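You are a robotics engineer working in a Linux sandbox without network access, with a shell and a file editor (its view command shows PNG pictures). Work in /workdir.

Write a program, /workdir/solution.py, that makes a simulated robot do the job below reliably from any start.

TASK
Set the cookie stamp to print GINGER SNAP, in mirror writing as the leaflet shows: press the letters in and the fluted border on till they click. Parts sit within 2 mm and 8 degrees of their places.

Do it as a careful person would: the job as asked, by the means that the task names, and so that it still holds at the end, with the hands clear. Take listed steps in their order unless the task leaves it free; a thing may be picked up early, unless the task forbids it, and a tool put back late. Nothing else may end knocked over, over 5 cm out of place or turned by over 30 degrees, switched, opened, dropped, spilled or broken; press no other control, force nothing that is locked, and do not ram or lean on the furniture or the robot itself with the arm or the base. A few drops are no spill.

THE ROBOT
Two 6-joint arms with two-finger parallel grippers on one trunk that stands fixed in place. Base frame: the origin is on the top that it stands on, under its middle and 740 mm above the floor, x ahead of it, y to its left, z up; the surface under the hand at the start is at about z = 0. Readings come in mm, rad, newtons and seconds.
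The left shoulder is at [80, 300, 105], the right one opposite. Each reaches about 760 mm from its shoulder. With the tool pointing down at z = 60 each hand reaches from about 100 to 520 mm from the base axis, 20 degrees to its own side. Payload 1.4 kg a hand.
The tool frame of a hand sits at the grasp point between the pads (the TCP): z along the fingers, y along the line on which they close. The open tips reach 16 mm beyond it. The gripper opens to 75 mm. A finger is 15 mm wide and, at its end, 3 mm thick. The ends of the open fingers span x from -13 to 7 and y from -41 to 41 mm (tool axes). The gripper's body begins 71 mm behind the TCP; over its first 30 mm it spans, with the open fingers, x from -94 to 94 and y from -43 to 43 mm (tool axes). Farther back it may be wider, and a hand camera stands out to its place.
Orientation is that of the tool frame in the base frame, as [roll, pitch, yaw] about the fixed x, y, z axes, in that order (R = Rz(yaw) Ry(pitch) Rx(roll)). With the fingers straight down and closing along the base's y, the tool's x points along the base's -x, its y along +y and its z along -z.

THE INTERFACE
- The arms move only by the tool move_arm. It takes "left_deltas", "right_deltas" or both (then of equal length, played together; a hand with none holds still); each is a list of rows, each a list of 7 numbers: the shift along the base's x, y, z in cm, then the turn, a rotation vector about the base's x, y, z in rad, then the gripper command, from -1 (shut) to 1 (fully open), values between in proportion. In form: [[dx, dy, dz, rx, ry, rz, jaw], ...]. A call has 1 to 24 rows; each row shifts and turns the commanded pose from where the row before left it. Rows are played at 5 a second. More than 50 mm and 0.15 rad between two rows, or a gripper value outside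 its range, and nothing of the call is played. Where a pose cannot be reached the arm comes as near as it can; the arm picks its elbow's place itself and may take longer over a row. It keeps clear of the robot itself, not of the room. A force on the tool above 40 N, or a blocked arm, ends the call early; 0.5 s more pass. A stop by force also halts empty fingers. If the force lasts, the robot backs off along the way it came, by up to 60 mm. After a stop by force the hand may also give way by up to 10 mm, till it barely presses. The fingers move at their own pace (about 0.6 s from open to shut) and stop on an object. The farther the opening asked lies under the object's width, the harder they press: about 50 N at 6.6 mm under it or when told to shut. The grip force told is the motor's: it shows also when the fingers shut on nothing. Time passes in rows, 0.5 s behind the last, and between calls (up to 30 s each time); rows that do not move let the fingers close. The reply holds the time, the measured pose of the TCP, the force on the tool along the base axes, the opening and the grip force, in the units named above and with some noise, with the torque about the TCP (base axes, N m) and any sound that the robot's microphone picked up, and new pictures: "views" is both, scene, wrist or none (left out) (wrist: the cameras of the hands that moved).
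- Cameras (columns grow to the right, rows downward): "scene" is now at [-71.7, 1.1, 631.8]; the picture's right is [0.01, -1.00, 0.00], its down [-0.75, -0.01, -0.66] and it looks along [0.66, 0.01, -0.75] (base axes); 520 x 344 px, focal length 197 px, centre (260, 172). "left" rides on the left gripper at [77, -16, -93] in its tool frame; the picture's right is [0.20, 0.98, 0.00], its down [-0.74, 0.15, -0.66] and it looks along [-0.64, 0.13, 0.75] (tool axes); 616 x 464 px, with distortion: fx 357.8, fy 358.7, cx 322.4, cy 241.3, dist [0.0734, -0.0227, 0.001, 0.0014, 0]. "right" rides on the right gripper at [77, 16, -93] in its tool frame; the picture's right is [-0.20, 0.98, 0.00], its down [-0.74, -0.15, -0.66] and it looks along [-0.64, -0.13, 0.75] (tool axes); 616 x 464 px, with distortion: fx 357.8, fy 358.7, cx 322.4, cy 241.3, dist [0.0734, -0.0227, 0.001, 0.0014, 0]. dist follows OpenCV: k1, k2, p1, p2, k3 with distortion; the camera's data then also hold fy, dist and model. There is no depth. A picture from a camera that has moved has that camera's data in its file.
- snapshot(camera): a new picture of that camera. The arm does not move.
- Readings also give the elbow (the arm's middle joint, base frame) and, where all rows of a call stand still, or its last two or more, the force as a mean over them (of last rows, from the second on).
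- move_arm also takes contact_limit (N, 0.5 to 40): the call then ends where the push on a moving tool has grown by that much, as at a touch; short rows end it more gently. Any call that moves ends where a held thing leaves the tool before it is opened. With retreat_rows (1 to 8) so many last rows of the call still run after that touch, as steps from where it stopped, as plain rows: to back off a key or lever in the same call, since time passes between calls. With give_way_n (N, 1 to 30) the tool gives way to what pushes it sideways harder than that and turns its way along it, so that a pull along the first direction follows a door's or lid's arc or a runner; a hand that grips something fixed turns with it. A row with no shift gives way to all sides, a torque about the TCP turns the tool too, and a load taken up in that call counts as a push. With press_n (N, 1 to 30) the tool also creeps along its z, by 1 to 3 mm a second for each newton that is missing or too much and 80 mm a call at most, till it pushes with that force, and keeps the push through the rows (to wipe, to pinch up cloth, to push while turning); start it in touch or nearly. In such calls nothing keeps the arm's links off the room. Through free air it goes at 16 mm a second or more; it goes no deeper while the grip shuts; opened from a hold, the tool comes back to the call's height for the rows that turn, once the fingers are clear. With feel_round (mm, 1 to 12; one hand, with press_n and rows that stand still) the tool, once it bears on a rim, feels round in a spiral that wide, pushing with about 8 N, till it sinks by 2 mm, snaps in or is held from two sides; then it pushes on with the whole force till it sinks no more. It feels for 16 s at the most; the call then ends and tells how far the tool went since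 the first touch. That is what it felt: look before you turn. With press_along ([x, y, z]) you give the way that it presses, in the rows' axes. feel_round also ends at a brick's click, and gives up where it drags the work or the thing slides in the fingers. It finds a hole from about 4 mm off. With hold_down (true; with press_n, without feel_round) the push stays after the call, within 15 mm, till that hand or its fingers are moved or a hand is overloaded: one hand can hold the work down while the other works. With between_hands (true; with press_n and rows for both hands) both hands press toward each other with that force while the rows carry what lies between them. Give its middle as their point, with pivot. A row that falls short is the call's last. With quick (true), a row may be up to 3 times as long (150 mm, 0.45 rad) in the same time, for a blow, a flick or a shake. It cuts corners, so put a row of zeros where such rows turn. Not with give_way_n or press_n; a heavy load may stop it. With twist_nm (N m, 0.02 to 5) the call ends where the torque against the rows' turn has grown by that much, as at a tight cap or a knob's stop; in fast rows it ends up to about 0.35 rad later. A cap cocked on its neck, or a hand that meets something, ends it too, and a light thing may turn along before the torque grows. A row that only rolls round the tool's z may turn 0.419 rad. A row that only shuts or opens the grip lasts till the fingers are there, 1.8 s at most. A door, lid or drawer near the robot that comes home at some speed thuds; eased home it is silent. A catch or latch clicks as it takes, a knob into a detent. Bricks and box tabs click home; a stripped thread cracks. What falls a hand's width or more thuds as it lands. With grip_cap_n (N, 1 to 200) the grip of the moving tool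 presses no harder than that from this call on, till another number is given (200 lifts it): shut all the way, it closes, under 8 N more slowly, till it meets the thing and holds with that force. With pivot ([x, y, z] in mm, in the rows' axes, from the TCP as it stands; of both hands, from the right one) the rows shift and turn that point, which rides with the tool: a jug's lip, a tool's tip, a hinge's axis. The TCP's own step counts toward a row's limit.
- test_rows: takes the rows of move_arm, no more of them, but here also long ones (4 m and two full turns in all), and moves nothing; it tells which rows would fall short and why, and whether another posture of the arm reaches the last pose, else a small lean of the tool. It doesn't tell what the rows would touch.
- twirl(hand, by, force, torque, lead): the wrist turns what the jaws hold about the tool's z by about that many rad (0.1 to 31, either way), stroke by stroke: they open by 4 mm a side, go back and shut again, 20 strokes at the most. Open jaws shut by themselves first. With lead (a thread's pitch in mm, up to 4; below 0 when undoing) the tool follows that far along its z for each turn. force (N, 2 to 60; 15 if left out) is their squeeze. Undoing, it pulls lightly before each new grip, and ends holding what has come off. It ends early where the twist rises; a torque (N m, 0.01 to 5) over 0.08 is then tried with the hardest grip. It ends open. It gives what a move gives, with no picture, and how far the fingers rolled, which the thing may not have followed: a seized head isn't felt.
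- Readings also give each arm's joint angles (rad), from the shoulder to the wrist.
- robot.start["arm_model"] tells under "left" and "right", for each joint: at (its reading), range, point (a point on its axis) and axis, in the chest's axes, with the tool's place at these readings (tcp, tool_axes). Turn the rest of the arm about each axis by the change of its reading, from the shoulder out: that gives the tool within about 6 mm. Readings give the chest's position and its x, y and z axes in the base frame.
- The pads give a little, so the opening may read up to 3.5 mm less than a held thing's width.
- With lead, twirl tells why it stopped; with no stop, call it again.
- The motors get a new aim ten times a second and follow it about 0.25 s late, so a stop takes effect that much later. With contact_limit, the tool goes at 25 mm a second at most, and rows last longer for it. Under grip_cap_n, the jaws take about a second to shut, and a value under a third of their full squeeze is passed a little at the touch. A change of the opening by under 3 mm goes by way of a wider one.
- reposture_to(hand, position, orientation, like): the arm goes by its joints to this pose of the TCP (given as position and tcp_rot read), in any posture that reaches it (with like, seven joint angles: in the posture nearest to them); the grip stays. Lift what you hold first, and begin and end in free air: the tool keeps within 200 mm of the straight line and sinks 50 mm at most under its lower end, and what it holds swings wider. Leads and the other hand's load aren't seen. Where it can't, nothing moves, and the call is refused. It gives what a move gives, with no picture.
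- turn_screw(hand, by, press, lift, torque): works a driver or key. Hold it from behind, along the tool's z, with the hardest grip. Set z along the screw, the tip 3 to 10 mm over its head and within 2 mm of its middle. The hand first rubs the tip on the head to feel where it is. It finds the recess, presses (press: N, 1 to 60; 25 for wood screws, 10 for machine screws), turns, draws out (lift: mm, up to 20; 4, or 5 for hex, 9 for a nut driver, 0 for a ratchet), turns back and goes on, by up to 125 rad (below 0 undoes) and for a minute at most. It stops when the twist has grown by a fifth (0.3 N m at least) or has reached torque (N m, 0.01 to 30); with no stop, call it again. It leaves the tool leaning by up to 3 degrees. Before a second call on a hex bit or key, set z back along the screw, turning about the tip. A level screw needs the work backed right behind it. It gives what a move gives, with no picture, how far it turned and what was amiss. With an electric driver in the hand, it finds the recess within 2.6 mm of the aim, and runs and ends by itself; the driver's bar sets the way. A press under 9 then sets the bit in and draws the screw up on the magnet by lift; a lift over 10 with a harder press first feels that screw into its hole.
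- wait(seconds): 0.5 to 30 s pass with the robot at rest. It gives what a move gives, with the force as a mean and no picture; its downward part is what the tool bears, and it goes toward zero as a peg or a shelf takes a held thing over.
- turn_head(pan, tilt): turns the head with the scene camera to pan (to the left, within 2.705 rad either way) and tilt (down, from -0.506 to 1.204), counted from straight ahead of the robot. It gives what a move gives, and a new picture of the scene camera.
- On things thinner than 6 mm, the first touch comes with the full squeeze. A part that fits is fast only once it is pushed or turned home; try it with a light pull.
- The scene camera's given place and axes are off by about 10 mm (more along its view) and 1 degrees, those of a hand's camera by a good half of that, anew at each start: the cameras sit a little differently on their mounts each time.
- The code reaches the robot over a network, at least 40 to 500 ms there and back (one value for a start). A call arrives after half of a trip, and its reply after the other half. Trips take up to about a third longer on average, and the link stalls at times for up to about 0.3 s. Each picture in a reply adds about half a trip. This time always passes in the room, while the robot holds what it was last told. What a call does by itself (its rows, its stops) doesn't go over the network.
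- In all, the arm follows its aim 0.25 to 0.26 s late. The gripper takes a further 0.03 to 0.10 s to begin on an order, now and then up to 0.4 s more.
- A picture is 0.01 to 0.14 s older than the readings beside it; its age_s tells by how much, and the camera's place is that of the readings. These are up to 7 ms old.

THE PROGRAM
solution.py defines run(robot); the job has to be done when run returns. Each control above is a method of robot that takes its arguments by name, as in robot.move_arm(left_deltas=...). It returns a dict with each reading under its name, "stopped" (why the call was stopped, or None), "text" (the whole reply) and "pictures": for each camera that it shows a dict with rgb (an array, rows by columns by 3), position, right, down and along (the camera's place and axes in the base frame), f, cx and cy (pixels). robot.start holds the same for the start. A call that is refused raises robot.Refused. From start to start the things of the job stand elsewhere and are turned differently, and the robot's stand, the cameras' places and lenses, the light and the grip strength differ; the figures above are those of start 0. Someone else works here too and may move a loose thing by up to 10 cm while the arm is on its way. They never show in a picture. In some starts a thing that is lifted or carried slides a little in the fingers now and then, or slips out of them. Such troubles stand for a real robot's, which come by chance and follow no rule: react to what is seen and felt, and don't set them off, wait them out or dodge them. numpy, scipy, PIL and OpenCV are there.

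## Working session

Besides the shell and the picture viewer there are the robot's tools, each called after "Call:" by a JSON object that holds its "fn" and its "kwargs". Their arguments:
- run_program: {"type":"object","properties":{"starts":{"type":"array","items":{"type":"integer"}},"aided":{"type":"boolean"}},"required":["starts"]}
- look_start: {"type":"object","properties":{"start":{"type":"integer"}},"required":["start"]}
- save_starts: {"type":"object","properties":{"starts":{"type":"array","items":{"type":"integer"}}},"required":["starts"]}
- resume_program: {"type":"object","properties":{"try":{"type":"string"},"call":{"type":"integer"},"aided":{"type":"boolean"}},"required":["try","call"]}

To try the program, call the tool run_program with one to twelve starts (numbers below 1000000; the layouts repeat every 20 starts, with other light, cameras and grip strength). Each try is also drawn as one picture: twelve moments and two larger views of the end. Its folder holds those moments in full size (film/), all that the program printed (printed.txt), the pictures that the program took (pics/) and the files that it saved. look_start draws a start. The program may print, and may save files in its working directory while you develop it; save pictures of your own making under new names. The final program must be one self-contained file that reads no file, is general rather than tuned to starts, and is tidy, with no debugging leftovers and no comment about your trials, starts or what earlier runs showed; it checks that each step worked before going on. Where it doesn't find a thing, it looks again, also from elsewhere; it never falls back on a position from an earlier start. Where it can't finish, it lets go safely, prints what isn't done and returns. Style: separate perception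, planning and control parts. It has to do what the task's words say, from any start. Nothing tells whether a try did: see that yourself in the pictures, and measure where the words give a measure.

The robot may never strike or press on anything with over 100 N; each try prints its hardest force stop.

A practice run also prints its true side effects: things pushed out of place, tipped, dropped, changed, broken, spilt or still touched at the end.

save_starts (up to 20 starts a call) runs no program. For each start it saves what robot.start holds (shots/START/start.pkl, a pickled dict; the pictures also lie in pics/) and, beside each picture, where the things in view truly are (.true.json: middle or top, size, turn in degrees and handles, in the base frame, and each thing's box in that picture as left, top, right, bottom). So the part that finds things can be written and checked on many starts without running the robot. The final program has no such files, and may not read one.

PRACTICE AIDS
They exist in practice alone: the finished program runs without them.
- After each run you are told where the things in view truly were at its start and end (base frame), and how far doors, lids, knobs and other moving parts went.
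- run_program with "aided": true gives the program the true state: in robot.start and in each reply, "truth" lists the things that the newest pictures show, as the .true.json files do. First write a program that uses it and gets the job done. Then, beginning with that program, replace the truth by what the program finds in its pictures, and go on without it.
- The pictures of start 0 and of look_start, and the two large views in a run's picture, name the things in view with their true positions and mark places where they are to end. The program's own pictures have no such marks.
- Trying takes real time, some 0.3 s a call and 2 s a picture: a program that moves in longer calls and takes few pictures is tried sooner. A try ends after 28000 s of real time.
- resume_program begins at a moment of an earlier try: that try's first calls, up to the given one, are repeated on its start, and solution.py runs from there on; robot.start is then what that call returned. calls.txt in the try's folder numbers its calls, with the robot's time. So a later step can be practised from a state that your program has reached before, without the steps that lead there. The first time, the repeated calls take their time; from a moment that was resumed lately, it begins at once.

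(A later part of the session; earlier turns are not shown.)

```bash
cd /workdir && cat src/g_control.py; cat devwrap.py build.sh
```

```text
# ======================================================================================
# Control
# ======================================================================================

HOVER, STILL = 44.0, [0.0] * 6
Shot = namedtuple('Shot', 'data joints width')


class Arm:
    """Moves one arm. Its joints lag and stick, so every move starts from the latest reading."""

    def __init__(self, robot, side):
        self.robot, self.side = robot, side
        self.model, self.opening, self.sounds = ArmModel(robot.start, side), JAW_OPEN, []
        self.take(robot.start)
        self.parking = self.model.joints(shift(*self.model.point[0, :2], 0) @ spin(Z, 35 * np.sign(self.model.point[0, 1]))
                                         @ shift(220, 0, 160) @ DOWN)

    @property
    def tool(self):
        return self.model.tool(self.joints)

    def heard(self, sound):
        """Whether a sound came since this was last asked."""
        earlier, self.sounds = self.sounds, [text for text in self.sounds if sound not in text]
        return earlier != self.sounds

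    def take(self, reply):
        self.joints = self.model.inverse(read_pose(reply, self.side))
        self.width, self.force = reply[self.side + '_grip_width'], np.array(reply[self.side + '_contact_force'])
        self.sounds += [str(reply['heard'])] if reply.get('heard') else []

    def snapshot(self):
        data = self.robot.snapshot(camera=self.side)['pictures'][self.side]
        self.joints = self.model.inverse(camera_pose(data) @ inv(self.model.given_mount))
        return Shot(data, self.joints, self.width)

    def picture(self, shot):
        tool = self.model.tool(shot.joints)
        return Picture(shot.data, tool @ self.model.mount, [placed(solid, tool) for solid in hand_solids(round(shot.width))])

    def play(self, rows, **options):
        """Plays rows, as many calls as it takes. Tells whether they ran to their end."""
        rows = [[*map(float, row), 2 * self.opening / JAW_OPEN - 1] for row in rows]
        for first in range(0, len(rows), 24):
            reply = self.robot.move_arm(**{self.side + '_deltas': rows[first:first + 24]}, **options)
            self.take(reply)
            if reply['stopped'] or any('out of reach' in key for key in reply):
                return False
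        return True

    def grip(self, opening):
        self.opening = opening
        self.play([STILL] * 2)

    def follow(self, way, pace=42, **options):
        """Goes through postures, by at most pace (mm) a row."""
        rows = []
        for start, end in zip([self.joints] + way, way):
            for count in range(1, 200):
                poses = self.model.forward(np.linspace(start, end, count + 1))
                shifts = np.diff(poses[:, :3, 3], axis=0)
                turns = untwist(poses[1:] @ inv(poses[:-1]))[:, 3:]
                if norm(shifts, axis=1).max() < pace and norm(turns, axis=1).max() < .14:
                    break
            rows += list(np.c_[shifts / 10, turns])
        return self.play(rows + [STILL] * (len(rows) > 2), **options)

    def move(self, tool, **options):
        """A short move near things."""
        joints = self.model.within_reach(tool)
        if self.model.margin(joints) < -.1 or apart(tool, self.tool)[0] > 130:
            raise Trouble('out of reach')
        return self.follow([joints], 14, **options)

    def error(self, tool):
        """How far the fingertips are from a pose: sideways and in height (mm), and in angle (degrees)."""
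        step = apply(tool, TIP * Z) - apply(self.tool, TIP * Z)
        return np.array([norm(step[:2]), abs(step[2]), apart(tool, self.tool)[1]])

    def settle(self, tool, tolerance, guarded=False):
        """Creeps up on a pose. Tells whether nothing stood in the way."""
        before, reachable = self.force, self.model.tool(self.model.within_reach(tool))
        for _ in range(6):
            if (self.error(reachable) < tolerance).all():
                break
            long_way = guarded and self.error(reachable)[:2].max() > 4
            free = self.move(tool, **({'contact_limit': 14} if long_way else {}))
            if not free or norm(self.force - before) > 20:
                return False
        return True

    def feel_down(self):
        """Feels for the hole under what it holds and pushes that in."""
        self.play([STILL] * 2, press_n=3, feel_round=4, press_along=[0, 0, -1])


# ======================================================================================
# The job
# ======================================================================================

class Job:
    """Works with one arm at a time, the other parked, and looks before and after every step."""

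    def __init__(self, robot):
        self.robot, self.arms = robot, {side: Arm(robot, side) for side in ('left', 'right')}
        self.arm = self.world = self.planner = self.held = self.grip = None
        self.views, self.unclicked, self.framed = {}, set(), False

    # ---- getting about ----

    def outline(self):
        """The points of the hand and of what it holds."""
        points = hand_points(max(self.arm.opening, self.arm.width))
        return np.r_[points, apply(inv(self.grip), self.held.shape.points[::3, :3])] if self.held else points

    def travel(self, goal):
        for _ in range(3):
            arrived = self.arm.follow(self.planner.route(self.arm.model, self.arm.joints, goal, self.outline()))
            self.check_hold()
            if arrived and np.abs(self.arm.joints - goal).max() < .15:
                return
        raise Trouble('the arm does not get there')

    def hover(self, tool):
        self.travel(self.arm.model.within_reach(raised(tool, HOVER)))
        return self.look()

    def rise(self):
        """Goes straight up, till the hand and its load are over everything on the table."""
        for _ in range(3):
            tool = self.arm.tool
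            beside_stamp = norm((tool - self.world.stamp)[:2, 3]) < 150
            height = (68 if beside_stamp else 54) - apply(tool, self.outline())[:, 2].min()
            if height < 8:
                return
            self.arm.move(raised(tool, height + 2))

    def use(self, side):
        if self.arm and self.arm.side != side:
            self.park()
        self.arm = self.arms[side]

    def park(self):
        self.rise()
        self.arm.opening = JAW_OPEN
        self.travel(self.arm.parking)

    # ---- looking ----

    def look(self):
        self.check_hold()
        picture = self.arm.picture(self.arm.snapshot())
        if self.held:
            tool = self.arm.tool
            self.held.pose = tool @ inv(self.grip)
            found = find_held(picture, self.held, tool)
            if found is not None:
                self.held.pose, self.held.seen, self.grip = found, picture, inv(found) @ tool
            picture.solids += self.held.solids()
        self.world.observe(picture, self.held)
        return picture

    def go_to_view(self, gains, least=0., sides=None, room=20):
        """Goes to the best view by gains(views), if that is worth it."""
        options = []
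        for side in sides or ([self.arm.side] if self.held else self.views):
            arm, views = self.arms[side], self.views[side]
            points = self.outline() if self.held else hand_points(JAW_OPEN)
            index, gain = self.planner.choose_view(views, gains(views), arm.joints, points, room)
            options.append((gain * (1 if arm is self.arm else .4), side, index))
        gain, side, index = max(options)
        if gain <= least:
            return False
        self.use(side)
        self.views[side].uses[index] += 1
        self.rise()
        if not self.held:
            self.arm.opening = JAW_OPEN
        self.travel(self.views[side].joints[index])
        return True

    def explore(self, least=0., sides=None):
        return self.go_to_view(lambda views: views.of_cells(self.world.interest), least, sides) and self.look()

    def view_stamp(self):
        """A picture that shows the stamp, looked for more and more widely."""
        for attempt in range(8):
            corners = apply(self.world.stamp, PLATE.corners)
            if attempt < 2:
                self.go_to_view(lambda views: views.of_whole(corners))
            else:
                self.world.wonder_about(corners.mean(0), 90, 3)
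                self.go_to_view(lambda views: views.of_cells(self.world.interest))
            if self.look() is self.world.stamp_seen:
                return self.world.stamp_seen
        raise Trouble('the stamp is not to be seen')

    def survey(self):
        """Finds the leaflet and the stamp with the head's camera."""
        for arm in self.arms.values():
            arm.follow([arm.parking])
        for pan, tilt in ((0, .9), (.3, .8), (-.3, .8), (0, .7)):
            picture = Picture(self.robot.turn_head(pan=pan, tilt=tilt)['pictures']['scene'])
            leaflet, match = find_leaflet(picture, shift(560, 0, 0), (340, 20, 0), (30, 10, 15, 5), (8, 4, 4, 2))
            stamp = spot_stamp(picture, [placed(LEAFLET_SOLID, leaflet)])
            if match > .55 and stamp is not None:
                self.world = World(leaflet, stamp @ spin(Z, 180 * (stamp[0, 0] < 0)))
                self.planner = Planner(self.world, [arm.model for arm in self.arms.values()])
                return
        raise Trouble('the stamp and its leaflet are not to be seen')

    def calibrate(self, side):
        """Learns an arm's errors from views of the stamp in unlike postures."""
        self.use(side)
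        arm, world, shot = self.arm, self.world, self.robot.start['pictures'][side]
        given, shots, sightings = arm.model.given_mount, [], []
        arm.model.mount = find_mount([shot], given, self.robot.start[side + '_grip_width'])
        self.views[side] = Views(arm.model, shot)

        def unlike(views):
            distances = [norm(views.joints - joints, axis=1) for joints, _ in sightings[-7:]]
            return views.of_whole(apply(world.stamp, PLATE.corners)) ** .5 * np.min([np.full(len(views.joints), 2), *distances], 0) ** 2

        for _ in range(24):
            self.go_to_view(unlike, sides=[side], room=35)
            shots.append(arm.snapshot())
            picture = arm.picture(shots[-1])
            fit = find_stamp(picture, world.stamp, (), [world.leaflet_solid()], slack=5)
            if fit.share < .85 or fit.count < 150:
                continue
            world.stamp = levelled(fit.pose, STAMP_HEIGHT)
            sightings.append((arm.joints, picture.view @ fit.pose))
            if len(sightings) >= 7:
                arm.model.mount = find_mount([shot.data for shot in shots], given, arm.width)
                world.stamp, misses = arm.model.calibrate(*map(np.array, zip(*sightings[-7:])), world.stamp)
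                if misses.max() < 5:
                    for shot in shots[-7:]:
                        world.observe(arm.picture(shot))
                    return
                arm.model.offsets, arm.model.stand = np.zeros(6), np.eye(4)
        raise Trouble(f'the {side} camera gets no steady view of the stamp')

    def prepare(self):
        self.survey()
        for side in self.arms:
            self.calibrate(side)
            for _ in range(3):
                sheet = apply(self.world.leaflet, LEAFLET_CELLS[200::3])
                if self.world.leaflet_doubt and self.go_to_view(lambda views: views.showing(sheet).mean(1) ** 3, sides=[side]):
                    self.look()
            own = np.sign(self.arm.model.point[0, 1]) * CELLS[:, 1] > -30
            for _ in range(7):
                if len(self.world.parts) <= len(TEXT) and self.go_to_view(lambda views: views.of_cells(self.world.interest * own), 8, [side]):
                    self.look()
        self.world.leaflet_doubt = min(self.world.leaflet_doubt, 8)

    def locate(self, name):
        """The parts that may be the one of that name."""
        for _ in range(24):
            parts = self.world.named(name) or (name != BORDER_NAME and self.world.named(TIPPED))
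            if parts:
                return parts
            self.explore()
        return []

    # ---- handling ----

    def check_hold(self):
        if self.held and self.arm.width < (1.2 if self.held.name == BORDER_NAME else 8):
            self.held.pose, lost, self.held = self.arm.tool @ inv(self.grip), self.held, None
            self.world.forget(lost)
            raise Trouble('it slipped out of the fingers')

    def pick_up(self, pick):
        self.use(pick.arm.side)
        arm, part, grip, name = self.arm, pick.part, pick.grip, pick.part.name
        self.rise()
        arm.opening = opening_for(part)
        planned = part.pose
        picture = self.hover(planned @ grip)
        if part.seen is not picture:
            self.planner.failures.append((arm.model, planned @ grip))
            self.world.forget(part)
            raise Trouble('it is not where it was')
        cost = self.planner.effort(arm.model, part.pose @ grip, arm.opening, self.planner.obstacles(arm.model, part))
        if part.name != name or (np.array(apart(part.pose, planned)) > (14, 20)).any() or not np.isfinite(cost):
            raise Trouble('it lies otherwise than thought')
        self.planner.failures.append((arm.model, part.pose @ grip))
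        arm.settle(raised(part.pose @ grip, 20), (2, 4, 2.5))
        free = arm.settle(part.pose @ grip, (1.5, 1.5, 2), guarded=True)
        for _ in range(2):
            self.look()
            if not free or (arm.error(part.pose @ grip) < (2, 1.8, 3)).all():
                break
            free = arm.settle(part.pose @ grip, (1.2, 1.2, 2), guarded=True)
        if (arm.error(part.pose @ grip) > (5, 4.5, 8)).any():
            raise Trouble('the fingers do not get round it')
        arm.grip(0)
        if not (1.2 < arm.width < 6 if name == BORDER_NAME else 12 < arm.width < 23):
            arm.grip(opening_for(part))
            raise Trouble('the grip missed')
        self.planner.failures.pop()
        self.world.parts = [other for other in self.world.parts if other is not part]
        self.held, self.grip = part, squared(inv(part.pose) @ arm.tool, grip)
        self.rise()
        self.look()

    def let_go(self):
        """Opens the fingers and lifts them off. Returns the part."""
        part, self.held = self.held, None
        part.pose = self.arm.tool @ inv(self.grip)
        self.arm.grip(opening_for(part))
        self.rise()
        return part

    def put_down(self, matrix):
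        arm = self.arm
        self.hover(raised(matrix @ self.grip, 10))
        if clearance(matrix[None], self.held.shape.points[:, :3], self.world.solids(), -40)[0] < 4:
            raise Trouble('the place is taken')
        if apply(matrix @ self.grip, hand_points(arm.width))[:, 2].min() < 0:
            raise Trouble('it has slid in the fingers')
        arm.settle(raised(matrix @ self.grip, 14), (4, 4, 3))
        arm.settle(raised(matrix @ self.grip, -.5), (5, 1.5, 5), guarded=True)
        self.check_hold()
        part = self.let_go()
        self.world.parts.append(part)
        if part.seen is not self.look():
            self.world.forget(part)

    def offset(self, seat):
        """How far the held part is from a seat: sideways and, at its highest corner, above it."""
        local = inv(self.world.stamp @ seat) @ self.held.pose
        corners = self.held.shape.corners[::2]
        return norm(local[:2, 3]), (apply(local, corners) - corners)[:, 2].max()

    def insert(self, seat):
        """Lowers the held part over its seat, feels it in and lets go. Tells whether it clicked."""
        arm, world = self.arm, self.world
        planned = world.stamp @ seat @ self.grip
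        if self.hover(planned) is not world.stamp_seen:
            self.planner.failures.append((arm.model, planned))
            self.view_stamp()
            raise Trouble('the stamp is not where it was')
        if (np.array(apart(world.stamp @ seat @ self.grip, planned)) > (14, 10)).any():
            raise Trouble('the stamp or the part has moved')
        self.planner.failures.append((arm.model, planned))
        for height, tolerance in ((31, (1.5, 2.5, 1.5)), (14.5, (.9, 2, 1.2))):
            for _ in range(3):
                if not arm.settle(raised(world.stamp @ seat @ self.grip, height), tolerance, guarded=height < 30):
                    raise Trouble('something is in the way')
                if self.look() is not world.stamp_seen:
                    raise Trouble('the stamp is hidden')
                error = arm.error(raised(world.stamp @ seat @ self.grip, height))
                if (error < np.add(tolerance, (.7, 1.5, 2.5))).all():
                    break
            if error[0] > 3:
                raise Trouble('the hand does not come to rest over the seat')
        arm.heard('snap')
        arm.feel_down()
        clicked = arm.heard('snap')
        if not clicked:
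            self.look()
            aside, above = self.offset(seat)
            if aside > 2.5 or above > 8.5:
                raise Trouble('it does not go in')
        self.planner.failures.pop()
        return self.let_go(), clicked and not arm.heard('pop')

    def press(self, point):
        """Presses on a point, given in the stamp's frame, with shut fingers. Tells whether it clicked."""
        for _ in range(3):
            model, grip = self.planner.choose_press(self.world.stamp @ pose(point))
            self.use(model.side)
            self.rise()
            self.arm.opening, planned = 0, self.world.stamp
            if self.hover(planned @ pose(point) @ grip) is not self.world.stamp_seen:
                self.planner.failures.append((model, raised(planned @ pose(point) @ grip, 10)))
                self.view_stamp()
            elif apart(planned, self.world.stamp)[0] < 14:
                target = self.world.stamp @ pose(point) @ grip
                self.arm.settle(raised(target, 15), (1.2, 3, 3))
                self.arm.heard('snap')
                self.arm.move(raised(target, -9), contact_limit=14)
                self.rise()
                return self.arm.heard('snap')
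        raise Trouble('the place to press is hidden')

    # ---- the steps ----

    def standing(self, socket, picture):
        """How high a letter stands over its seat; inf if it is not in its socket."""
        for _ in range(4):
            height = self.world.check_socket(picture, socket)
            if height is not None and np.isfinite(height):
                return height
            picture = self.view_stamp()
        return np.inf

    def secure_letter(self, socket, picture):
        """Presses a letter that has not clicked or stands proud. Tells whether it is home."""
        for _ in range(3):
            height = self.standing(socket, picture)
            if height < 1.3 and socket not in self.unclicked:
                return True
            if not np.isfinite(height):
                break
            self.press(apply(SEATS[socket], LETTER_HEIGHT * Z))
            self.unclicked.discard(socket)
            picture = self.look()
        self.world.filled.discard(socket)
        self.world.wonder_about(self.world.stamp[:3, 3], 70, 3)
        return False

    def secure_border(self, part, clicked):
        """Presses on the border's walls till it clicks. Tells whether it is home."""
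        self.world.parts.append(part)
        for side in ((-1, 0), (1, 0), (0, -1), (0, 1), (-1, 0), (1, 0)):
            if not clicked:
                clicked = self.press(apply(BORDER_SEAT, (*WALL_MIDDLE * side, BORDER_HEIGHT)))
        for _ in range(4):
            if self.view_stamp() is part.seen:
                local = inv(self.world.stamp @ BORDER_SEAT) @ part.pose
                if norm(local[:2, 3]) < 2.5 and local[2, 3] < (3 if clicked else 1.5) and lean(local) < 2.5:
                    return not self.arm.heard('pop')
        return False

    def install(self, name, seat, secure):
        """Brings a part of that name to its seat, by way of the table if need be."""
        seats = seat @ ways_round(name)
        self.planner.failures.clear()
        for _ in range(16):
            try:
                if not self.held:
                    picks = [self.planner.choose_pick(part, seats if part.name == name else ()) for part in self.locate(name)]
                    if not picks or min(pick.cost for pick in picks) >= Planner.HOPELESS:
                        return False
                    self.pick_up(min(picks, key=lambda pick: pick.cost))
                put = self.planner.choose_put(self.arm.model, self.held, self.grip, seats if self.held.name == name else ())
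                if put.seat is not None:
                    if secure(*self.insert(put.seat)):
                        return True
                elif put.pose is not None:
                    self.put_down(put.pose)
                else:
                    self.explore()
            except Trouble:
                self.rise()
        self.set_down()
        return False

    def set_down(self):
        """Gets rid of what the hand holds, on the table."""
        for _ in range(4):
            try:
                if self.held:
                    put = self.planner.choose_put(self.arm.model, self.held, self.grip, ())
                    self.put_down(put.pose) if put.pose is not None else self.explore()
            except Trouble:
                self.rise()

    def set_letter(self, socket):
        def secure(part, clicked):
            self.world.filled.add(socket)
            if not clicked:
                self.unclicked.add(socket)
            return self.secure_letter(socket, self.look())

        self.install(TEXT[socket], SEATS[socket], secure)

    def set_letters(self):
        for _ in range(3):
            for socket in range(len(TEXT)):
                if socket not in self.world.filled:
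                    self.set_letter(socket)
            if any([arm.heard('pop') for arm in self.arms.values()]):
                self.unclicked |= self.world.filled
            picture = self.view_stamp()
            if all([self.secure_letter(socket, picture) for socket in sorted(self.world.filled)]) and not self.missing():
                return

    def missing(self):
        return [TEXT[socket] for socket in range(len(TEXT)) if socket not in self.world.filled]

    def work(self):
        self.prepare()
        self.set_letters()
        if not self.missing():
            self.framed = self.install(BORDER_NAME, BORDER_SEAT, self.secure_border)

    def finish(self):
        """Leaves the hands empty and clear of the work."""
        if self.arm:
            self.set_down()
            self.park()


def run(robot):
    job = Job(robot)
    for step in (job.work, job.finish):
        try:
            step()
        except (Trouble, robot.Refused) as trouble:
            print('Stopped:', trouble)
    missing = job.missing() if job.world else TEXT
    if missing:
        print('Not done: the letters', ' '.join(missing), 'are not in their sockets.')
    print('The stamp is set to GINGER SNAP.' if job.framed else 'Not done: the border is not on.')


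# ---- dev wrapper ----
import time as _time, pickle as _pickle, traceback as _tb, functools as _ft, sys as _sys
np.set_printoptions(suppress=True, linewidth=220, precision=1)
_S = {'depth': 0, 'call': 0, 'clock': 0., 'truth': [], 'file': None, 'job': None, 'last': None}
def _log(*a):
    print('%4d %5.0f' % (_S['call'], _S['clock']), '  ' * _S['depth'], *a, file=_S['file'], flush=True)
def _p(m):
    return '(%.1f,%.1f,%.1f h%.0f l%.0f)' % (*m[:3, 3], heading(m), lean(m))
def _t(m):
    return '(%.1f,%.1f,%.1f tilt%.0f)' % (*apply(m, TIP * Z), tool_tilt(m))
def _f(v):
    if isinstance(v, Part): return v.name + _p(v.pose)
    if isinstance(v, Pick): return 'Pick %.1f %s %s %s' % (v.cost, v.arm and v.arm.side, _f(v.part), v.grip is not None and _t(v.part.pose @ v.grip))
    if isinstance(v, Put): return 'Put %.1f %s %s' % (v.cost, v.pose is not None and _p(v.pose), v.seat is not None and _p(v.seat))
    if isinstance(v, Fit): return 'Fit %.2f %d %s' % (v.share, v.count, v.pose is not None and _p(v.pose))
    if isinstance(v, np.ndarray): return _p(v) if v.shape == (4, 4) else (str(v) if v.size < 9 else 'arr')
    if isinstance(v, (tuple, list)): return '[' + ' '.join(_f(x) for x in v[:8]) + ']'
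    if isinstance(v, (float, np.floating)): return '%.2f' % v
    if isinstance(v, (str, int, bool, np.bool_, np.integer, type(None))): return str(v)
    return '.'
def _trace(owner, name, enter=True, args=True):
    fn = getattr(owner, name) if isinstance(owner, type) else owner[name]
    @_ft.wraps(fn)
    def wrapped(*a, **k):
        text = name + ' ' + (' '.join(s for s in map(_f, a) if s != '.') if args else '')
        if enter: _log(text)
        _S['depth'] += enter
        try: r = fn(*a, **k)
        finally: _S['depth'] -= enter
        if not enter: _log(text, '->', _f(r))
        elif _f(r) not in ('None', '.'): _log('<-', name, _f(r))
        return r
    setattr(owner, name, wrapped) if isinstance(owner, type) else owner.__setitem__(name, wrapped)
for _n in 'survey calibrate view_stamp pick_up put_down insert press secure_letter secure_border install finish let_go go_to_view'.split():
    _trace(Job, _n)
for _n in 'choose_pick choose_put'.split(): _trace(Planner, _n, False, False)
_trace(World, 'check_socket', False); _trace(World, 'forget', False); _trace(ArmModel, 'calibrate', False, False); _trace(Job, 'offset', False, False)
for _n in 'find_tipped find_stamp'.split(): _trace(globals(), _n, False, False)
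def _trouble(self, *a):
    _log('TROUBLE', *a); print(_S['call'], 'TROUBLE', *a)
Trouble.__init__ = _trouble
_settle = Arm.settle
def _settled(self, tool, *a, **k):
    c = _S['call']; r = _settle(self, tool, *a, **k); _log('settle', _t(tool), 'err', self.error(tool), 'n', _S['call'] - c, r); return r
Arm.settle = _settled
def _true(name, m):
    if name == 'stamp': key, c = 'stamp block', apply(m, [0, 0, -17])
    elif name == BORDER_NAME: key, c = 'fluted', apply(m, [0, 0, 14])
    else: key, c = 'letter ' + ('' if name == '?' else name.lower() + ' block'), apply(m, [0, 0, 13])
    ts = [t for t in _S['truth'] if key in t['name'] and 'pan' not in t['name']]
    if not ts: return ''
    d = min((c - t['centre'] for t in ts), key=norm)
    return '' if norm(d) < 15 else '!!%.0f' % norm(d)
_observe = World.observe
def _observed(self, picture, held=None):
    t = _time.process_time()
    state = dict(call=picture.call, side=picture.side, camera=picture.camera, solids=picture.solids, leaflet=self.leaflet, stamp=self.stamp, filled=set(self.filled),
                 parts=[(p.name, p.pose) for p in self.parts], held=held and (held.name, held.pose), tool=_S['job'].arm.tool, truth=_S['truth'], grip=_S['job'].grip)
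    _pickle.dump(state, _S['dump']); _S['dump'].flush()
    _observe(self, picture, held)
    _log('SEE#%d' % picture.call, 'st' + _p(self.stamp) + _true('stamp', self.stamp) if self.stamp_seen is picture else 'nostamp',
         ' '.join(p.name[:2] + '(%.0f,%.0f)' % tuple(p.middle[:2]) + _true(p.name, p.pose) for p in self.parts if p.seen is picture), '| known', ''.join(p.name[0] for p in self.parts),
         '| held %s %s grip%s' % (_f(held), held.seen is picture, untwist(inv(DOWN) @ _S['job'].grip) * np.repeat([1, 57.3], 3)) if held else '', '%.1fs' % (_time.process_time() - t))
World.observe = _observed
_placed = Arm.picture
def _placed2(self, shot):
    p = _placed(self, shot); p.call, p.side = shot.data['_call'], self.side; return p
Arm.picture = _placed2
class _Spy:
    def __init__(s, robot): s.robot, s.start, s.Refused = robot, robot.start, robot.Refused
    def __getattr__(s, name):
        def call(**k):
            r = getattr(s.robot, name)(**k); _S['call'] += 1; r['_call'] = _S['call']
            for d in (r.get('pictures') or {}).values(): d['_call'] = _S['call']
            _S['clock'] = r.get('clock', _S['clock'])
            if r.get('truth'): _S['truth'] = r['truth']
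            _pickle.dump((name, k, {a: b for a, b in r.items() if a not in ('pictures', 'truth')}), _S['replies']); _S['replies'].flush()
            odd = [str(r[x]) for x in ('stopped', 'heard') if r.get(x)] + [x for x in r if 'out of reach' in x]
            if odd or 'press_n' in k:
                h = [x[:-7] for x in k if x.endswith('_deltas')]
                _log('**', name, odd, *[(r[x + '_position'], r[x + '_contact_force'], r[x + '_grip_width']) for x in h], r['text'][:150].replace('\n', ' ') if 'press_n' in k else '')
            return r
        return call
_run, _init = run, Job.__init__
def _init2(self, robot): _S['job'] = self; _init(self, robot)
Job.__init__ = _init2
def run(robot):
    _S.update(file=open('log.txt', 'w'), dump=open('looks.pkl', 'wb'), replies=open('replies.pkl', 'wb'))
    _pickle.dump({a: b for a, b in robot.start.items() if a != 'pictures'}, _S['replies'])
    try: _run(_Spy(robot))
    except Exception: _log(_tb.format_exc()); print(_tb.format_exc()[-900:])
    print('calls', _S['call'], 'clock', _S['clock'], 'cpu %.0f' % _time.process_time())
#!/bin/bash
cd /workdir
if [ "$1" = final ]; then cat src/*.py > solution.py; else cat src/*.py devwrap.py > solution.py; fi
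python -m py_compile solution.py && wc -l solution.py
```

```bash
cd /workdir && cat src/c_pictures.py src/d_finders.py
```

```text
# ======================================================================================
# Perception
# ======================================================================================

CELL = 2.5
TABLE = np.stack(np.meshgrid(np.arange(20, 700, CELL), np.arange(-700, 700, CELL), [0.], indexing='ij'), -1)[:, :, 0]


class Fit(namedtuple('Fit', 'pose share count')):
    """A fitted pose, with the share and the number of edge points that the picture bears out."""

    @property
    def merit(self):
        return self.count * self.share ** 2


@lru_cache
def lens_maps(fx, fy, cx, cy, distortion, shape):
    lens = np.array([[fx, 0, cx], [0, fy, cy], [0, 0, 1]])
    u, v = cv2.initUndistortRectifyMap(lens, np.array(distortion), None, lens, shape[::-1], cv2.CV_32FC1)
    return u, v, (u > 3) & (u < shape[1] - 4) & (v > 3) & (v < shape[0] - 4)


def camera_pose(data):
    axes = Rotation.from_matrix(np.transpose([data['right'], data['down'], data['along']]))
    return pose(data['position'], axes.as_matrix())


class Picture:
    """An undistorted picture with the camera's pose and the solids that stand in its view."""

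    def __init__(self, data, camera=None, solids=()):
        self.focal = np.array([data['f'], data.get('fy', data['f'])])
        self.centre = np.array([data['cx'], data['cy']])
        rgb = np.asarray(data['rgb'], np.float32)
        u, v, self.valid = lens_maps(*self.focal, *self.centre, tuple(data.get('dist', (0.,) * 5)), rgb.shape[:2])
        self.rgb = np.clip(cv2.remap(rgb, u, v, cv2.INTER_CUBIC, borderMode=cv2.BORDER_REPLICATE), 0, 255)
        camera = camera_pose(data) if camera is None else camera
        self.camera, self.view, self.eye, self.solids = camera, inv(camera), camera[:3, 3], list(solids)

    @cached_property
    def red(self):
        red, green, blue = cv2.split(self.rgb)
        return np.clip((red + blue - 2 * green) / (red + green + blue + 30) / .18 - .1, 0, 1)

    @cached_property
    def warmth(self):
        """Below zero on the blue plate, well above it on wood."""
        red, _, blue = cv2.split(cv2.GaussianBlur(self.rgb, (0, 0), 1))
        return (red - blue) / (red + blue + 20)

    def distance(self, point):
        return norm(point - self.eye)

    def scale(self, point):
        """Pixels to the mm at a point."""
        return self.focal[0] / max(apply(self.view, point)[2], 50)

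    def pixels(self, points):
        local = apply(self.view, points)
        return local[..., :2] / np.maximum(local[..., 2:], 1) * self.focal + self.centre

    def on_level(self, pixels, height):
        """Where the rays through pixels meet a level plane."""
        flat = (pixels - self.centre) / self.focal
        rays = np.concatenate([flat, np.ones_like(flat[..., :1])], -1) @ self.camera[:3, :3].T
        return self.eye + rays * (height - self.eye[2]) / np.minimum(rays[..., 2:], -1e-3)

    def sample(self, image, pixels):
        flat = pixels.reshape(-1, 2).astype(np.float32)
        padded = np.resize(flat, (len(flat) // 512 + 1, 512, 2))
        values = cv2.remap(image, padded, None, cv2.INTER_LINEAR, borderMode=cv2.BORDER_REPLICATE)
        return values.reshape((-1,) + image.shape[2:])[:len(flat)].reshape(pixels.shape[:-1] + image.shape[2:])

    def sees(self, points, solids=(), margin=.8):
        """Which points lie in the picture with nothing in front of them."""
        pixels = self.pixels(points)
        inside = np.clip(pixels, 0, np.array(self.valid.shape[::-1]) - 1).astype(int)
        seen = self.valid[inside[..., 1], inside[..., 0]] & (np.abs(pixels - inside).max(-1) < 1)
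        local = apply(self.view, points)
        seen &= local[..., 2] > 20
        for solid in (*self.solids, *solids):
            seen &= ~behind(solid @ self.camera, local, margin)
        return seen

    def open_to(self, height, solids=(), margin=2):
        """A mask of the pixels whose rays get down to a level."""
        rows, columns = self.valid.shape
        pixels = np.stack(np.meshgrid(np.arange(1.5, columns, 4), np.arange(1.5, rows, 4)), -1)
        seen = self.sees(self.on_level(pixels, height), solids, margin).astype(np.float32)
        return (cv2.resize(seen, (columns, rows)) > .7) * self.valid.astype(np.float32)

    def from_above(self, image, height):
        """An image laid out on the cells of the table, as if all it shows were at that height."""
        return self.sample(image, self.pixels(TABLE + Z * height))

    def project_edges(self, rows, matrix):
        """Pixels of edge points, and the directions across the edges and out of the shape."""
        pixels = self.pixels(apply(matrix, rows[:, :3]))
        along, out = (self.pixels(apply(matrix, rows[:, :3] + .01 * rows[:, k:k + 3])) - pixels for k in (3, 6))
        across = along[..., ::-1] * [1, -1] / (norm(along, axis=-1, keepdims=True) + 1e-12)
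        return pixels, np.where((across * out).sum(-1, keepdims=True) < 0, -across, across)

    def contrast(self, inner, outer, colours):
        """The step between two colours in the mix asked for, relative to their brightness."""
        step = inner - outer
        size = np.where(colours.any(-1), (step * colours).sum(-1), norm(step, axis=-1) * .5)
        return size / ((inner + outer).mean(-1) / 2 + 30)

    def find_edges(self, pixels, across, colours, reach):
        """For each edge point, how far off the edge lies in the picture, and its contrast."""
        steps = np.arange(-reach - 1.5, reach + 1.6, .5)
        lines = pixels[:, None] + steps[:, None] * across[:, None]
        along = across[:, None, ::-1] * [1, -1]
        profile = sum(self.sample(self.rgb, lines + k * along) for k in (-.8, 0, .8)) / 3
        fall = profile[:, :-4] - profile[:, 4:]
        fall = np.where(colours.any(-1)[:, None], (fall * colours[:, None]).sum(-1), norm(fall, axis=-1))
        steps, rows = steps[2:-2], np.arange(len(pixels))
        best = (fall * np.exp(-.5 * (steps / reach) ** 2))[:, 1:-1].argmax(1) + 1
        a, b, c = (fall[rows, best + k] for k in (-1, 0, 1))
        offset = steps[best] + .5 * np.clip(.5 * (a - c) / np.minimum(a - 2 * b + c, -1e-6), -1, 1)
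        return offset, self.contrast(profile[rows, best], profile[rows, best + 4], colours)

    def rate(self, edges, start, poses, solids=(), width=1.0):
        """How well a model's edges, as they look at start, meet the picture's at each of some poses."""
        rows = edges(apply(inv(start), self.eye))
        rows = rows[self.sees(apply(start, rows[:, :3]), solids)]
        if len(rows) < 8:
            return np.zeros(len(poses))
        rows = rows[::len(rows) // 160 + 1]
        across = self.project_edges(rows, start)[1] * max(1.5, width * self.scale(start[:3, 3]))
        pixels = self.pixels(apply(poses, rows[:, :3]))
        inner, outer = (self.sample(self.rgb, pixels + side * across) for side in (-1, 1))
        return np.clip(self.contrast(inner, outer, rows[:, 9:]), -.1, .25).mean(1)

    def fit(self, edges, start, spread, reach, solids=(), axes=np.eye(3), prior=None):
        """Fits a model's edges to those within reach (mm) in the picture.

        spread tells how far (mm, degrees) along and about the axes it may lie from the prior pose.
        """
        matrix, prior = start, start if prior is None else prior
        weights = np.kron(np.eye(2), axes.T @ prior[:3, :3]) / np.r_[spread[:3], np.radians(spread[3:])][:, None]
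        stiffness, widest = weights.T @ weights, reach * self.scale(start[:3, 3])
        for span in [round(r) for r in widest * .65 ** np.arange(8) if r > 2.5] + [2, 2]:
            rows = edges(apply(inv(matrix), self.eye))
            rows = rows[self.sees(apply(matrix, rows[:, :3]), solids)]
            if len(rows) < 8:
                return Fit(matrix, 0, 0)
            pixels, across = self.project_edges(rows, matrix)
            offset, contrast = self.find_edges(pixels, across, rows[:, 9:], span)
            found, target = contrast > .045, pixels + across * offset[:, None]
            for _ in range(3):
                local = apply(self.view @ matrix, rows[:, :3])
                depth = np.maximum(local[:, 2:], 1)
                miss = ((target - local[:, :2] / depth * self.focal - self.centre) * across).sum(1)
                pull = across * self.focal / depth
                pull = np.c_[pull, -(pull * local[:, :2] / depth).sum(1)] @ (self.view @ matrix)[:3, :3]
                slope = np.c_[pull, np.cross(rows[:, :3], pull)]
                weighted = slope.T * found / ((span / 4) ** 2 + miss ** 2)
                matrix = matrix @ twist(np.linalg.solve(
                    weighted @ slope + stiffness, weighted @ miss - stiffness @ untwist(inv(prior) @ matrix)))
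        good = found & (np.abs(miss) < 1)
        return Fit(matrix, good.mean(), good.sum())


def climb(rate, best, *stages):
    """Searches level poses on ever finer grids. Returns the best and its rating."""
    for stage in stages:
        poses = best @ nudges(*stage)
        ratings = rate(poses)
        best = poses[ratings.argmax()]
    return best, ratings.max()


def peaks(image, size, least):
    """Places on the table where an image from above, smoothed over size (mm), peaks."""
    smooth = cv2.GaussianBlur(image, (0, 0), size / CELL / 3)
    top = (smooth > least) & (smooth == cv2.dilate(smooth, np.ones((round(size / CELL) | 1,) * 2)))
    return TABLE[top][np.argsort(-smooth[top])]


def find_mount(shots, mount, opening):
    """Where a hand's camera sits, from the fingers in the mean of its pictures."""
    mean = Picture({**shots[0], 'rgb': np.mean([shot['rgb'] for shot in shots], 0)}, np.eye(4))
    rows, start = finger_edges(opening), inv(mount)
    poses = pose(grid(steps(14, 1.4), steps(14, 1.4), steps(20, 4))) @ start
    best = poses[mean.rate(lambda eye: rows, start, poses, width=1.5).argmax()]
    fit = mean.fit(lambda eye: rows, best, (6, 6, 10, .6, .6, .6), 2.5, prior=start)
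    return inv(fit.pose) if fit.share > .45 else mount


def find_leaflet(picture, near, *stages):
    """Matches the leaflet's pattern of ink. Returns its pose and the correlation."""
    free = picture.open_to(0)
    blur = partial(cv2.GaussianBlur, ksize=(0, 0), sigmaX=min(6 * picture.scale(apply(near, (60, 0, 100))), 12))
    dark = -blur(picture.rgb.mean(2) * free) / (blur(free) + 1e-3)
    both = np.dstack([dark, free])

    def rate(poses):
        values, seen = np.moveaxis(picture.sample(both, picture.pixels(apply(poses, LEAFLET_CELLS))), -1, 0)
        count = seen.sum(1, keepdims=True) + 1e-6
        a, b = ((v - (v * seen).sum(1, keepdims=True) / count) * seen for v in (values, LEAFLET_INK))
        return (a * b).sum(1) / (norm(a, axis=1) * norm(b, axis=1) + 1e-6) * np.minimum(count[:, 0] / 70, 1)

    return climb(rate, near, *stages)


def spot_stamp(picture, solids):
    """The rough pose of the largest blue patch, or None."""
    free = picture.open_to(STAMP_HEIGHT, solids)
    cold = np.maximum(.04 - picture.warmth, 0) * free
    coldest = cv2.GaussianBlur(picture.from_above(cold, STAMP_HEIGHT), (0, 0), 12 / CELL).max()
    blue = np.clip(3 * cold / max(coldest, .05) - 1, 0, 1)
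    found = peaks(picture.from_above(blue, STAMP_HEIGHT), 90, .12)
    if not len(found):
        return None
    inside = grid(steps(30, 10), steps(60, 12), [-5])
    around = np.r_[rectangle((43, 74), -5, 12), rectangle((55, 86), -5, 12)]
    image, weights = (blue - .25) * free, np.repeat([1, -1], [len(inside), len(around)])

    def rate(poses):
        return picture.sample(image, picture.pixels(apply(poses, np.r_[inside, around]))) @ weights

    return climb(rate, pose(found[0] + Z * STAMP_HEIGHT), (50, 10, 90, 12), (9, 3, 9, 3))[0]


def lock_on(picture, edges, start, spread, solids):
    """Fits a level thing that lies within about 8 mm of start."""
    best, _ = climb(lambda poses: picture.rate(edges, start, poses, solids, 1.2), start, (8, 2, 4.5, 1.5))
    return picture.fit(edges, best, spread, 3, solids)


def find_stamp(picture, near, filled, solids, slack=1.0):
    """The best fit of the stamp, starting from where it was and from where blue shows."""
    edges, spread = partial(stamp_edges, filled=filled), np.multiply((6, 6, 3, 1, 1, 4), slack)
    starts, spotted = [levelled(near, STAMP_HEIGHT)], spot_stamp(picture, solids)
    if spotted is not None:
        if len(filled) < 4:
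            spotted = picture.fit(PLATE.edges, spotted, spread, 10, solids).pose
        starts += [spotted, spotted @ spin(Z, 180)]
    fits = [lock_on(picture, edges, start, spread, solids) for start in starts]
    return max(fits, key=lambda fit: fit.merit * (1 if apart(fit.pose, near)[1] < 90 else .85))


def find_border(picture, near, solids):
    """The best fit of the border, starting from where it was and from where much red shows."""
    spread = (6, 6, 3, 1.5, 1.5, 4)
    fits = [] if near is None else [lock_on(picture, border_edges, near, spread, solids)]
    if fits and fits[0].share > .75 and fits[0].count > 120:
        return fits[0]
    free = picture.open_to(BORDER_HEIGHT, solids)
    rims = np.vstack([rectangle(WALL_MIDDLE, height, 12) for height in (4, BORDER_HEIGHT - 2)])
    for place in peaks(picture.from_above(picture.red * free, 18), 120, .07)[:1]:
        image = cv2.GaussianBlur((picture.red - .25) * free, (0, 0), 2.5 * picture.scale(place))
        best, _ = climb(lambda poses: picture.sample(image, picture.pixels(apply(poses, rims))).mean(1),
                        pose(place + 3 * Z), (63, 7, 90, 9), (6, 2, 8, 2))
        fits.append(lock_on(picture, border_edges, best, spread, solids))
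    return max(fits, key=lambda fit: fit.merit, default=Fit(None, 0, 0))


SIGN_STEP, SIGN_SIZE, SIGN_SLIDE = .75, 39, 8
SIGN_GRID = SIGN_STEP * grid(*[steps(SIGN_SIZE // 2, 1)] * 2, [0])
SIGN_KEYS = [(name, turn) for name in GLYPHS for turn in range(0, 180 if name in SAME_UPSIDE_DOWN else 360, 10)]
SIGN_RISES = np.linspace(BODY_HEIGHT, LETTER_HEIGHT, 6) - SIGN[2]
GLARES = 0, .5, .9


@lru_cache
def sign_masks():
    """Every glyph, and the face that it stands on, at every turn."""
    places = [(name, apply(spin(Z, -turn), SIGN_GRID)[:, :2]) for name, turn in SIGN_KEYS]
    masks = [(np.clip(.5 - GLYPHS[name].distance(points), 0, 1), on_face(points)) for name, points in places]
    return np.float32(masks).swapaxes(0, 1).reshape(2, -1, SIGN_SIZE, SIGN_SIZE)


def sign_match(layers, face, red, seen):
    """How well glyphs, given layer by layer, correlate with patches of red. Glare may pale their tops."""
    whole, matches = np.max(layers, 0), []
    area = np.maximum(face, whole > .5)
    count, total, squares = area @ seen.T + 1e-3, area @ (red * seen).T, area @ (red ** 2 * seen).T
    for glare in GLARES:
        model = area * (whole - glare * layers[-1])
        mean = model @ seen.T / count
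        spread = (model ** 2 @ seen.T - count * mean ** 2 + 5) * (squares - total ** 2 / count + .004 * count)
        matches.append((model @ (red * seen).T - mean * total) / np.sqrt(spread) - .04 * glare)
    return np.max(matches, 0), count / area.sum(-1, keepdims=True)


def likeness(picture, name, matrix, solids):
    """How well a glyph at a pose matches the red there (1: fully), and what share of it is in view."""
    points, eye = grid(steps(12, .6), steps(14, .6), [SIGN[2]]), apply(inv(matrix), picture.eye)
    rays = points[:, :2] + SIGN_RISES[:, None, None] * (eye - points)[:, :2] / max(eye[2] - SIGN[2], 1)
    layers = np.clip(.5 - GLYPHS[name].distance(rays) * picture.scale(matrix[:3, 3]) / 2.5, 0, 1)
    points = apply(matrix, points)
    red, seen = picture.sample(picture.red, picture.pixels(points)), picture.sees(points, solids)
    match, in_view = sign_match(layers, on_face(rays[0]), red, 1. * seen)
    return match, in_view[0]


class Reading(namedtuple('Reading', 'name fit match in_view')):
    @property
    def score(self):
        return self.match + .4 * self.fit.share

    @property
    def sound(self):
        return self.score > 1.08 and self.fit.share > .62 and self.fit.count > 45 and self.in_view > .75


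def read_as(picture, name, start, solids):
    fit = picture.fit(GLYPHS[name].edges, start, (4, 4, 2, .7, .7, 8), 1.6, solids)
    return Reading(name, fit, *likeness(picture, name, fit.pose, solids))


def read_letter(picture, pixel, level, solids):
    """The likeliest readings of an upright letter whose red lies about a pixel, the best first."""
    centre = picture.on_level(pixel, level + SIGN[2])
    span = steps(SIGN_SIZE // 2 + SIGN_SLIDE, 1)
    points = centre + SIGN_STEP * grid(span, span, [0])
    red, seen = (np.lib.stride_tricks.sliding_window_view(np.float32(image).reshape(len(span), -1), (SIGN_SIZE,) * 2)
                 .reshape(-1, SIGN_SIZE ** 2)
                 for image in (picture.sample(picture.red, picture.pixels(points)), picture.sees(points, solids)))
    sight = (picture.eye - centre)[:2] / (picture.eye - centre)[2]
    glyphs, faces = sign_masks()

    def layer(masks, rise):
        return np.roll(masks, np.round(-sight * rise / SIGN_STEP).astype(int), (1, 2)).reshape(len(masks), -1)

    match, in_view = sign_match([layer(glyphs, rise) for rise in SIGN_RISES], layer(faces, SIGN_RISES[0]), red, seen)
    match *= np.minimum(in_view + .3, 1)
    slides, tried, readings = SIGN_STEP * grid(*[steps(SIGN_SLIDE, 1)] * 2, [0]), [], []
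    for index in np.argsort(-match.max(1))[:40]:
        name, turn = SIGN_KEYS[index]
        if len(tried) > 4 or match[index].max() < max(match.max() - .15, .35):
            break
        if not any(name == other and abs((turn - angle + 180) % 360 - 180) < 40 for other, angle in tried):
            tried.append((name, turn))
            start = pose(centre + slides[match[index].argmax()] - SIGN) @ spin(Z, turn)
            readings.append(read_as(picture, name, start, solids))
    return sorted(readings, key=lambda reading: -reading.score)


def read_again(picture, name, near, solids):
    """Looks for a known letter near its last place."""
    rate = partial(picture.rate, GLYPHS[name].edges, near, solids=solids, width=.7)
    return read_as(picture, name, climb(rate, near, (12, 1.5, 4, 4))[0], solids)


def tipped_edges(eye):
    return BODY.edges(eye, creases=True)


def fit_tipped(picture, free, start, solids, rise=2.5):
    """Fits a letter's bare body. Returns the fit, or None where the red near it is not at its sign."""
    fit = picture.fit(tipped_edges, start, (4, 4, rise, 10, 10, 10), 2, solids)
    around = picture.pixels(apply(fit.pose, MIDDLE) + grid(steps(17, 1), steps(17, 1), [0]))
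    red = picture.sample(picture.red * free, around) ** 2
    rays = picture.on_level(around, -10) - picture.eye
    on_sign = behind(placed(SIGN_SOLID, pose(-picture.eye) @ fit.pose), rays, 1.5)
    return fit if fit.share > .75 and fit.count > 55 and red @ ~on_sign < 8 + .2 * red.sum() else None


def find_tipped(picture, free, pixel, level, solids):
    """Finds a letter that lies or leans, with its red about a pixel."""
    for tips in ((90,), (65, 115, 40)):
        guesses = []
        for turned in (spin(Z, turn) @ spin(axis, tip) for axis in (X, Y) for tip in tips for turn in range(0, 360, 10)):
            sign = apply(turned, SIGN)
            height = level - apply(turned, LETTER.corners)[:, 2].min() + sign[2]
            start = pose(picture.on_level(pixel, height) - sign) @ turned
            poses = nudges(9, 1.5) @ start
            ratings = picture.rate(tipped_edges, start, poses, solids)
            guesses.append((ratings.max(), poses[ratings.argmax()]))
        guesses.sort(key=lambda guess: -guess[0])
        fits = [fit for _, start in guesses[:8] if (fit := fit_tipped(picture, free, start, solids))]
        if fits:
            return max(fits, key=lambda fit: fit.merit)
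    return None


def pale_beside(picture, place):
    """Whether something as pale as a letter's body lies beside a red spot."""
    pixels = picture.pixels(place + grid(steps(16, 1), steps(16, 1), [0]))
    blue, red = picture.sample(picture.rgb, pixels)[:, 2], picture.sample(picture.red, pixels)
    return (red > .9).sum() > 8 and np.percentile(blue, 90) > 1.6 * np.median(blue[red > .9]) + 20


def find_held(picture, part, tool):
    """Where a part sits between the fingers, or None. It is taken to have slid only if the picture clearly says so."""
    axes, give = tool[:3, :3], 2 if part.name == BORDER_NAME else 1
    firm, loose = (.6, .3 * give, .6, .5 * give, 1.5, .5), (4, .5 * give, 4, give, 8, give)
    fit = picture.fit(part.edges, part.pose, firm, 1.5, axes=axes)
    if fit.share < .8:
        guesses = []
        for turn in steps(42, 6):
            start = tool @ shift(0, 0, TIP) @ spin(Y, turn) @ shift(0, 0, -TIP) @ inv(tool) @ part.pose
            poses = pose(grid(steps(12, 1.5), [0], steps(12, 1.5)) @ axes.T) @ start
            ratings = picture.rate(part.edges, start, poses)
            guesses.append((ratings.max(), poses[ratings.argmax()]))
        starts = [part.pose] + [start for _, start in sorted(guesses, key=lambda guess: -guess[0])[:3]]
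        slid = max((picture.fit(part.edges, start, loose, 2, axes=axes) for start in starts), key=lambda fit: fit.share)
        if slid.share > max(fit.share + .15, .7) and slid.count > 30:
            fit = slid
    return fit.pose if fit.share > .6 and fit.count > 25 else None
```

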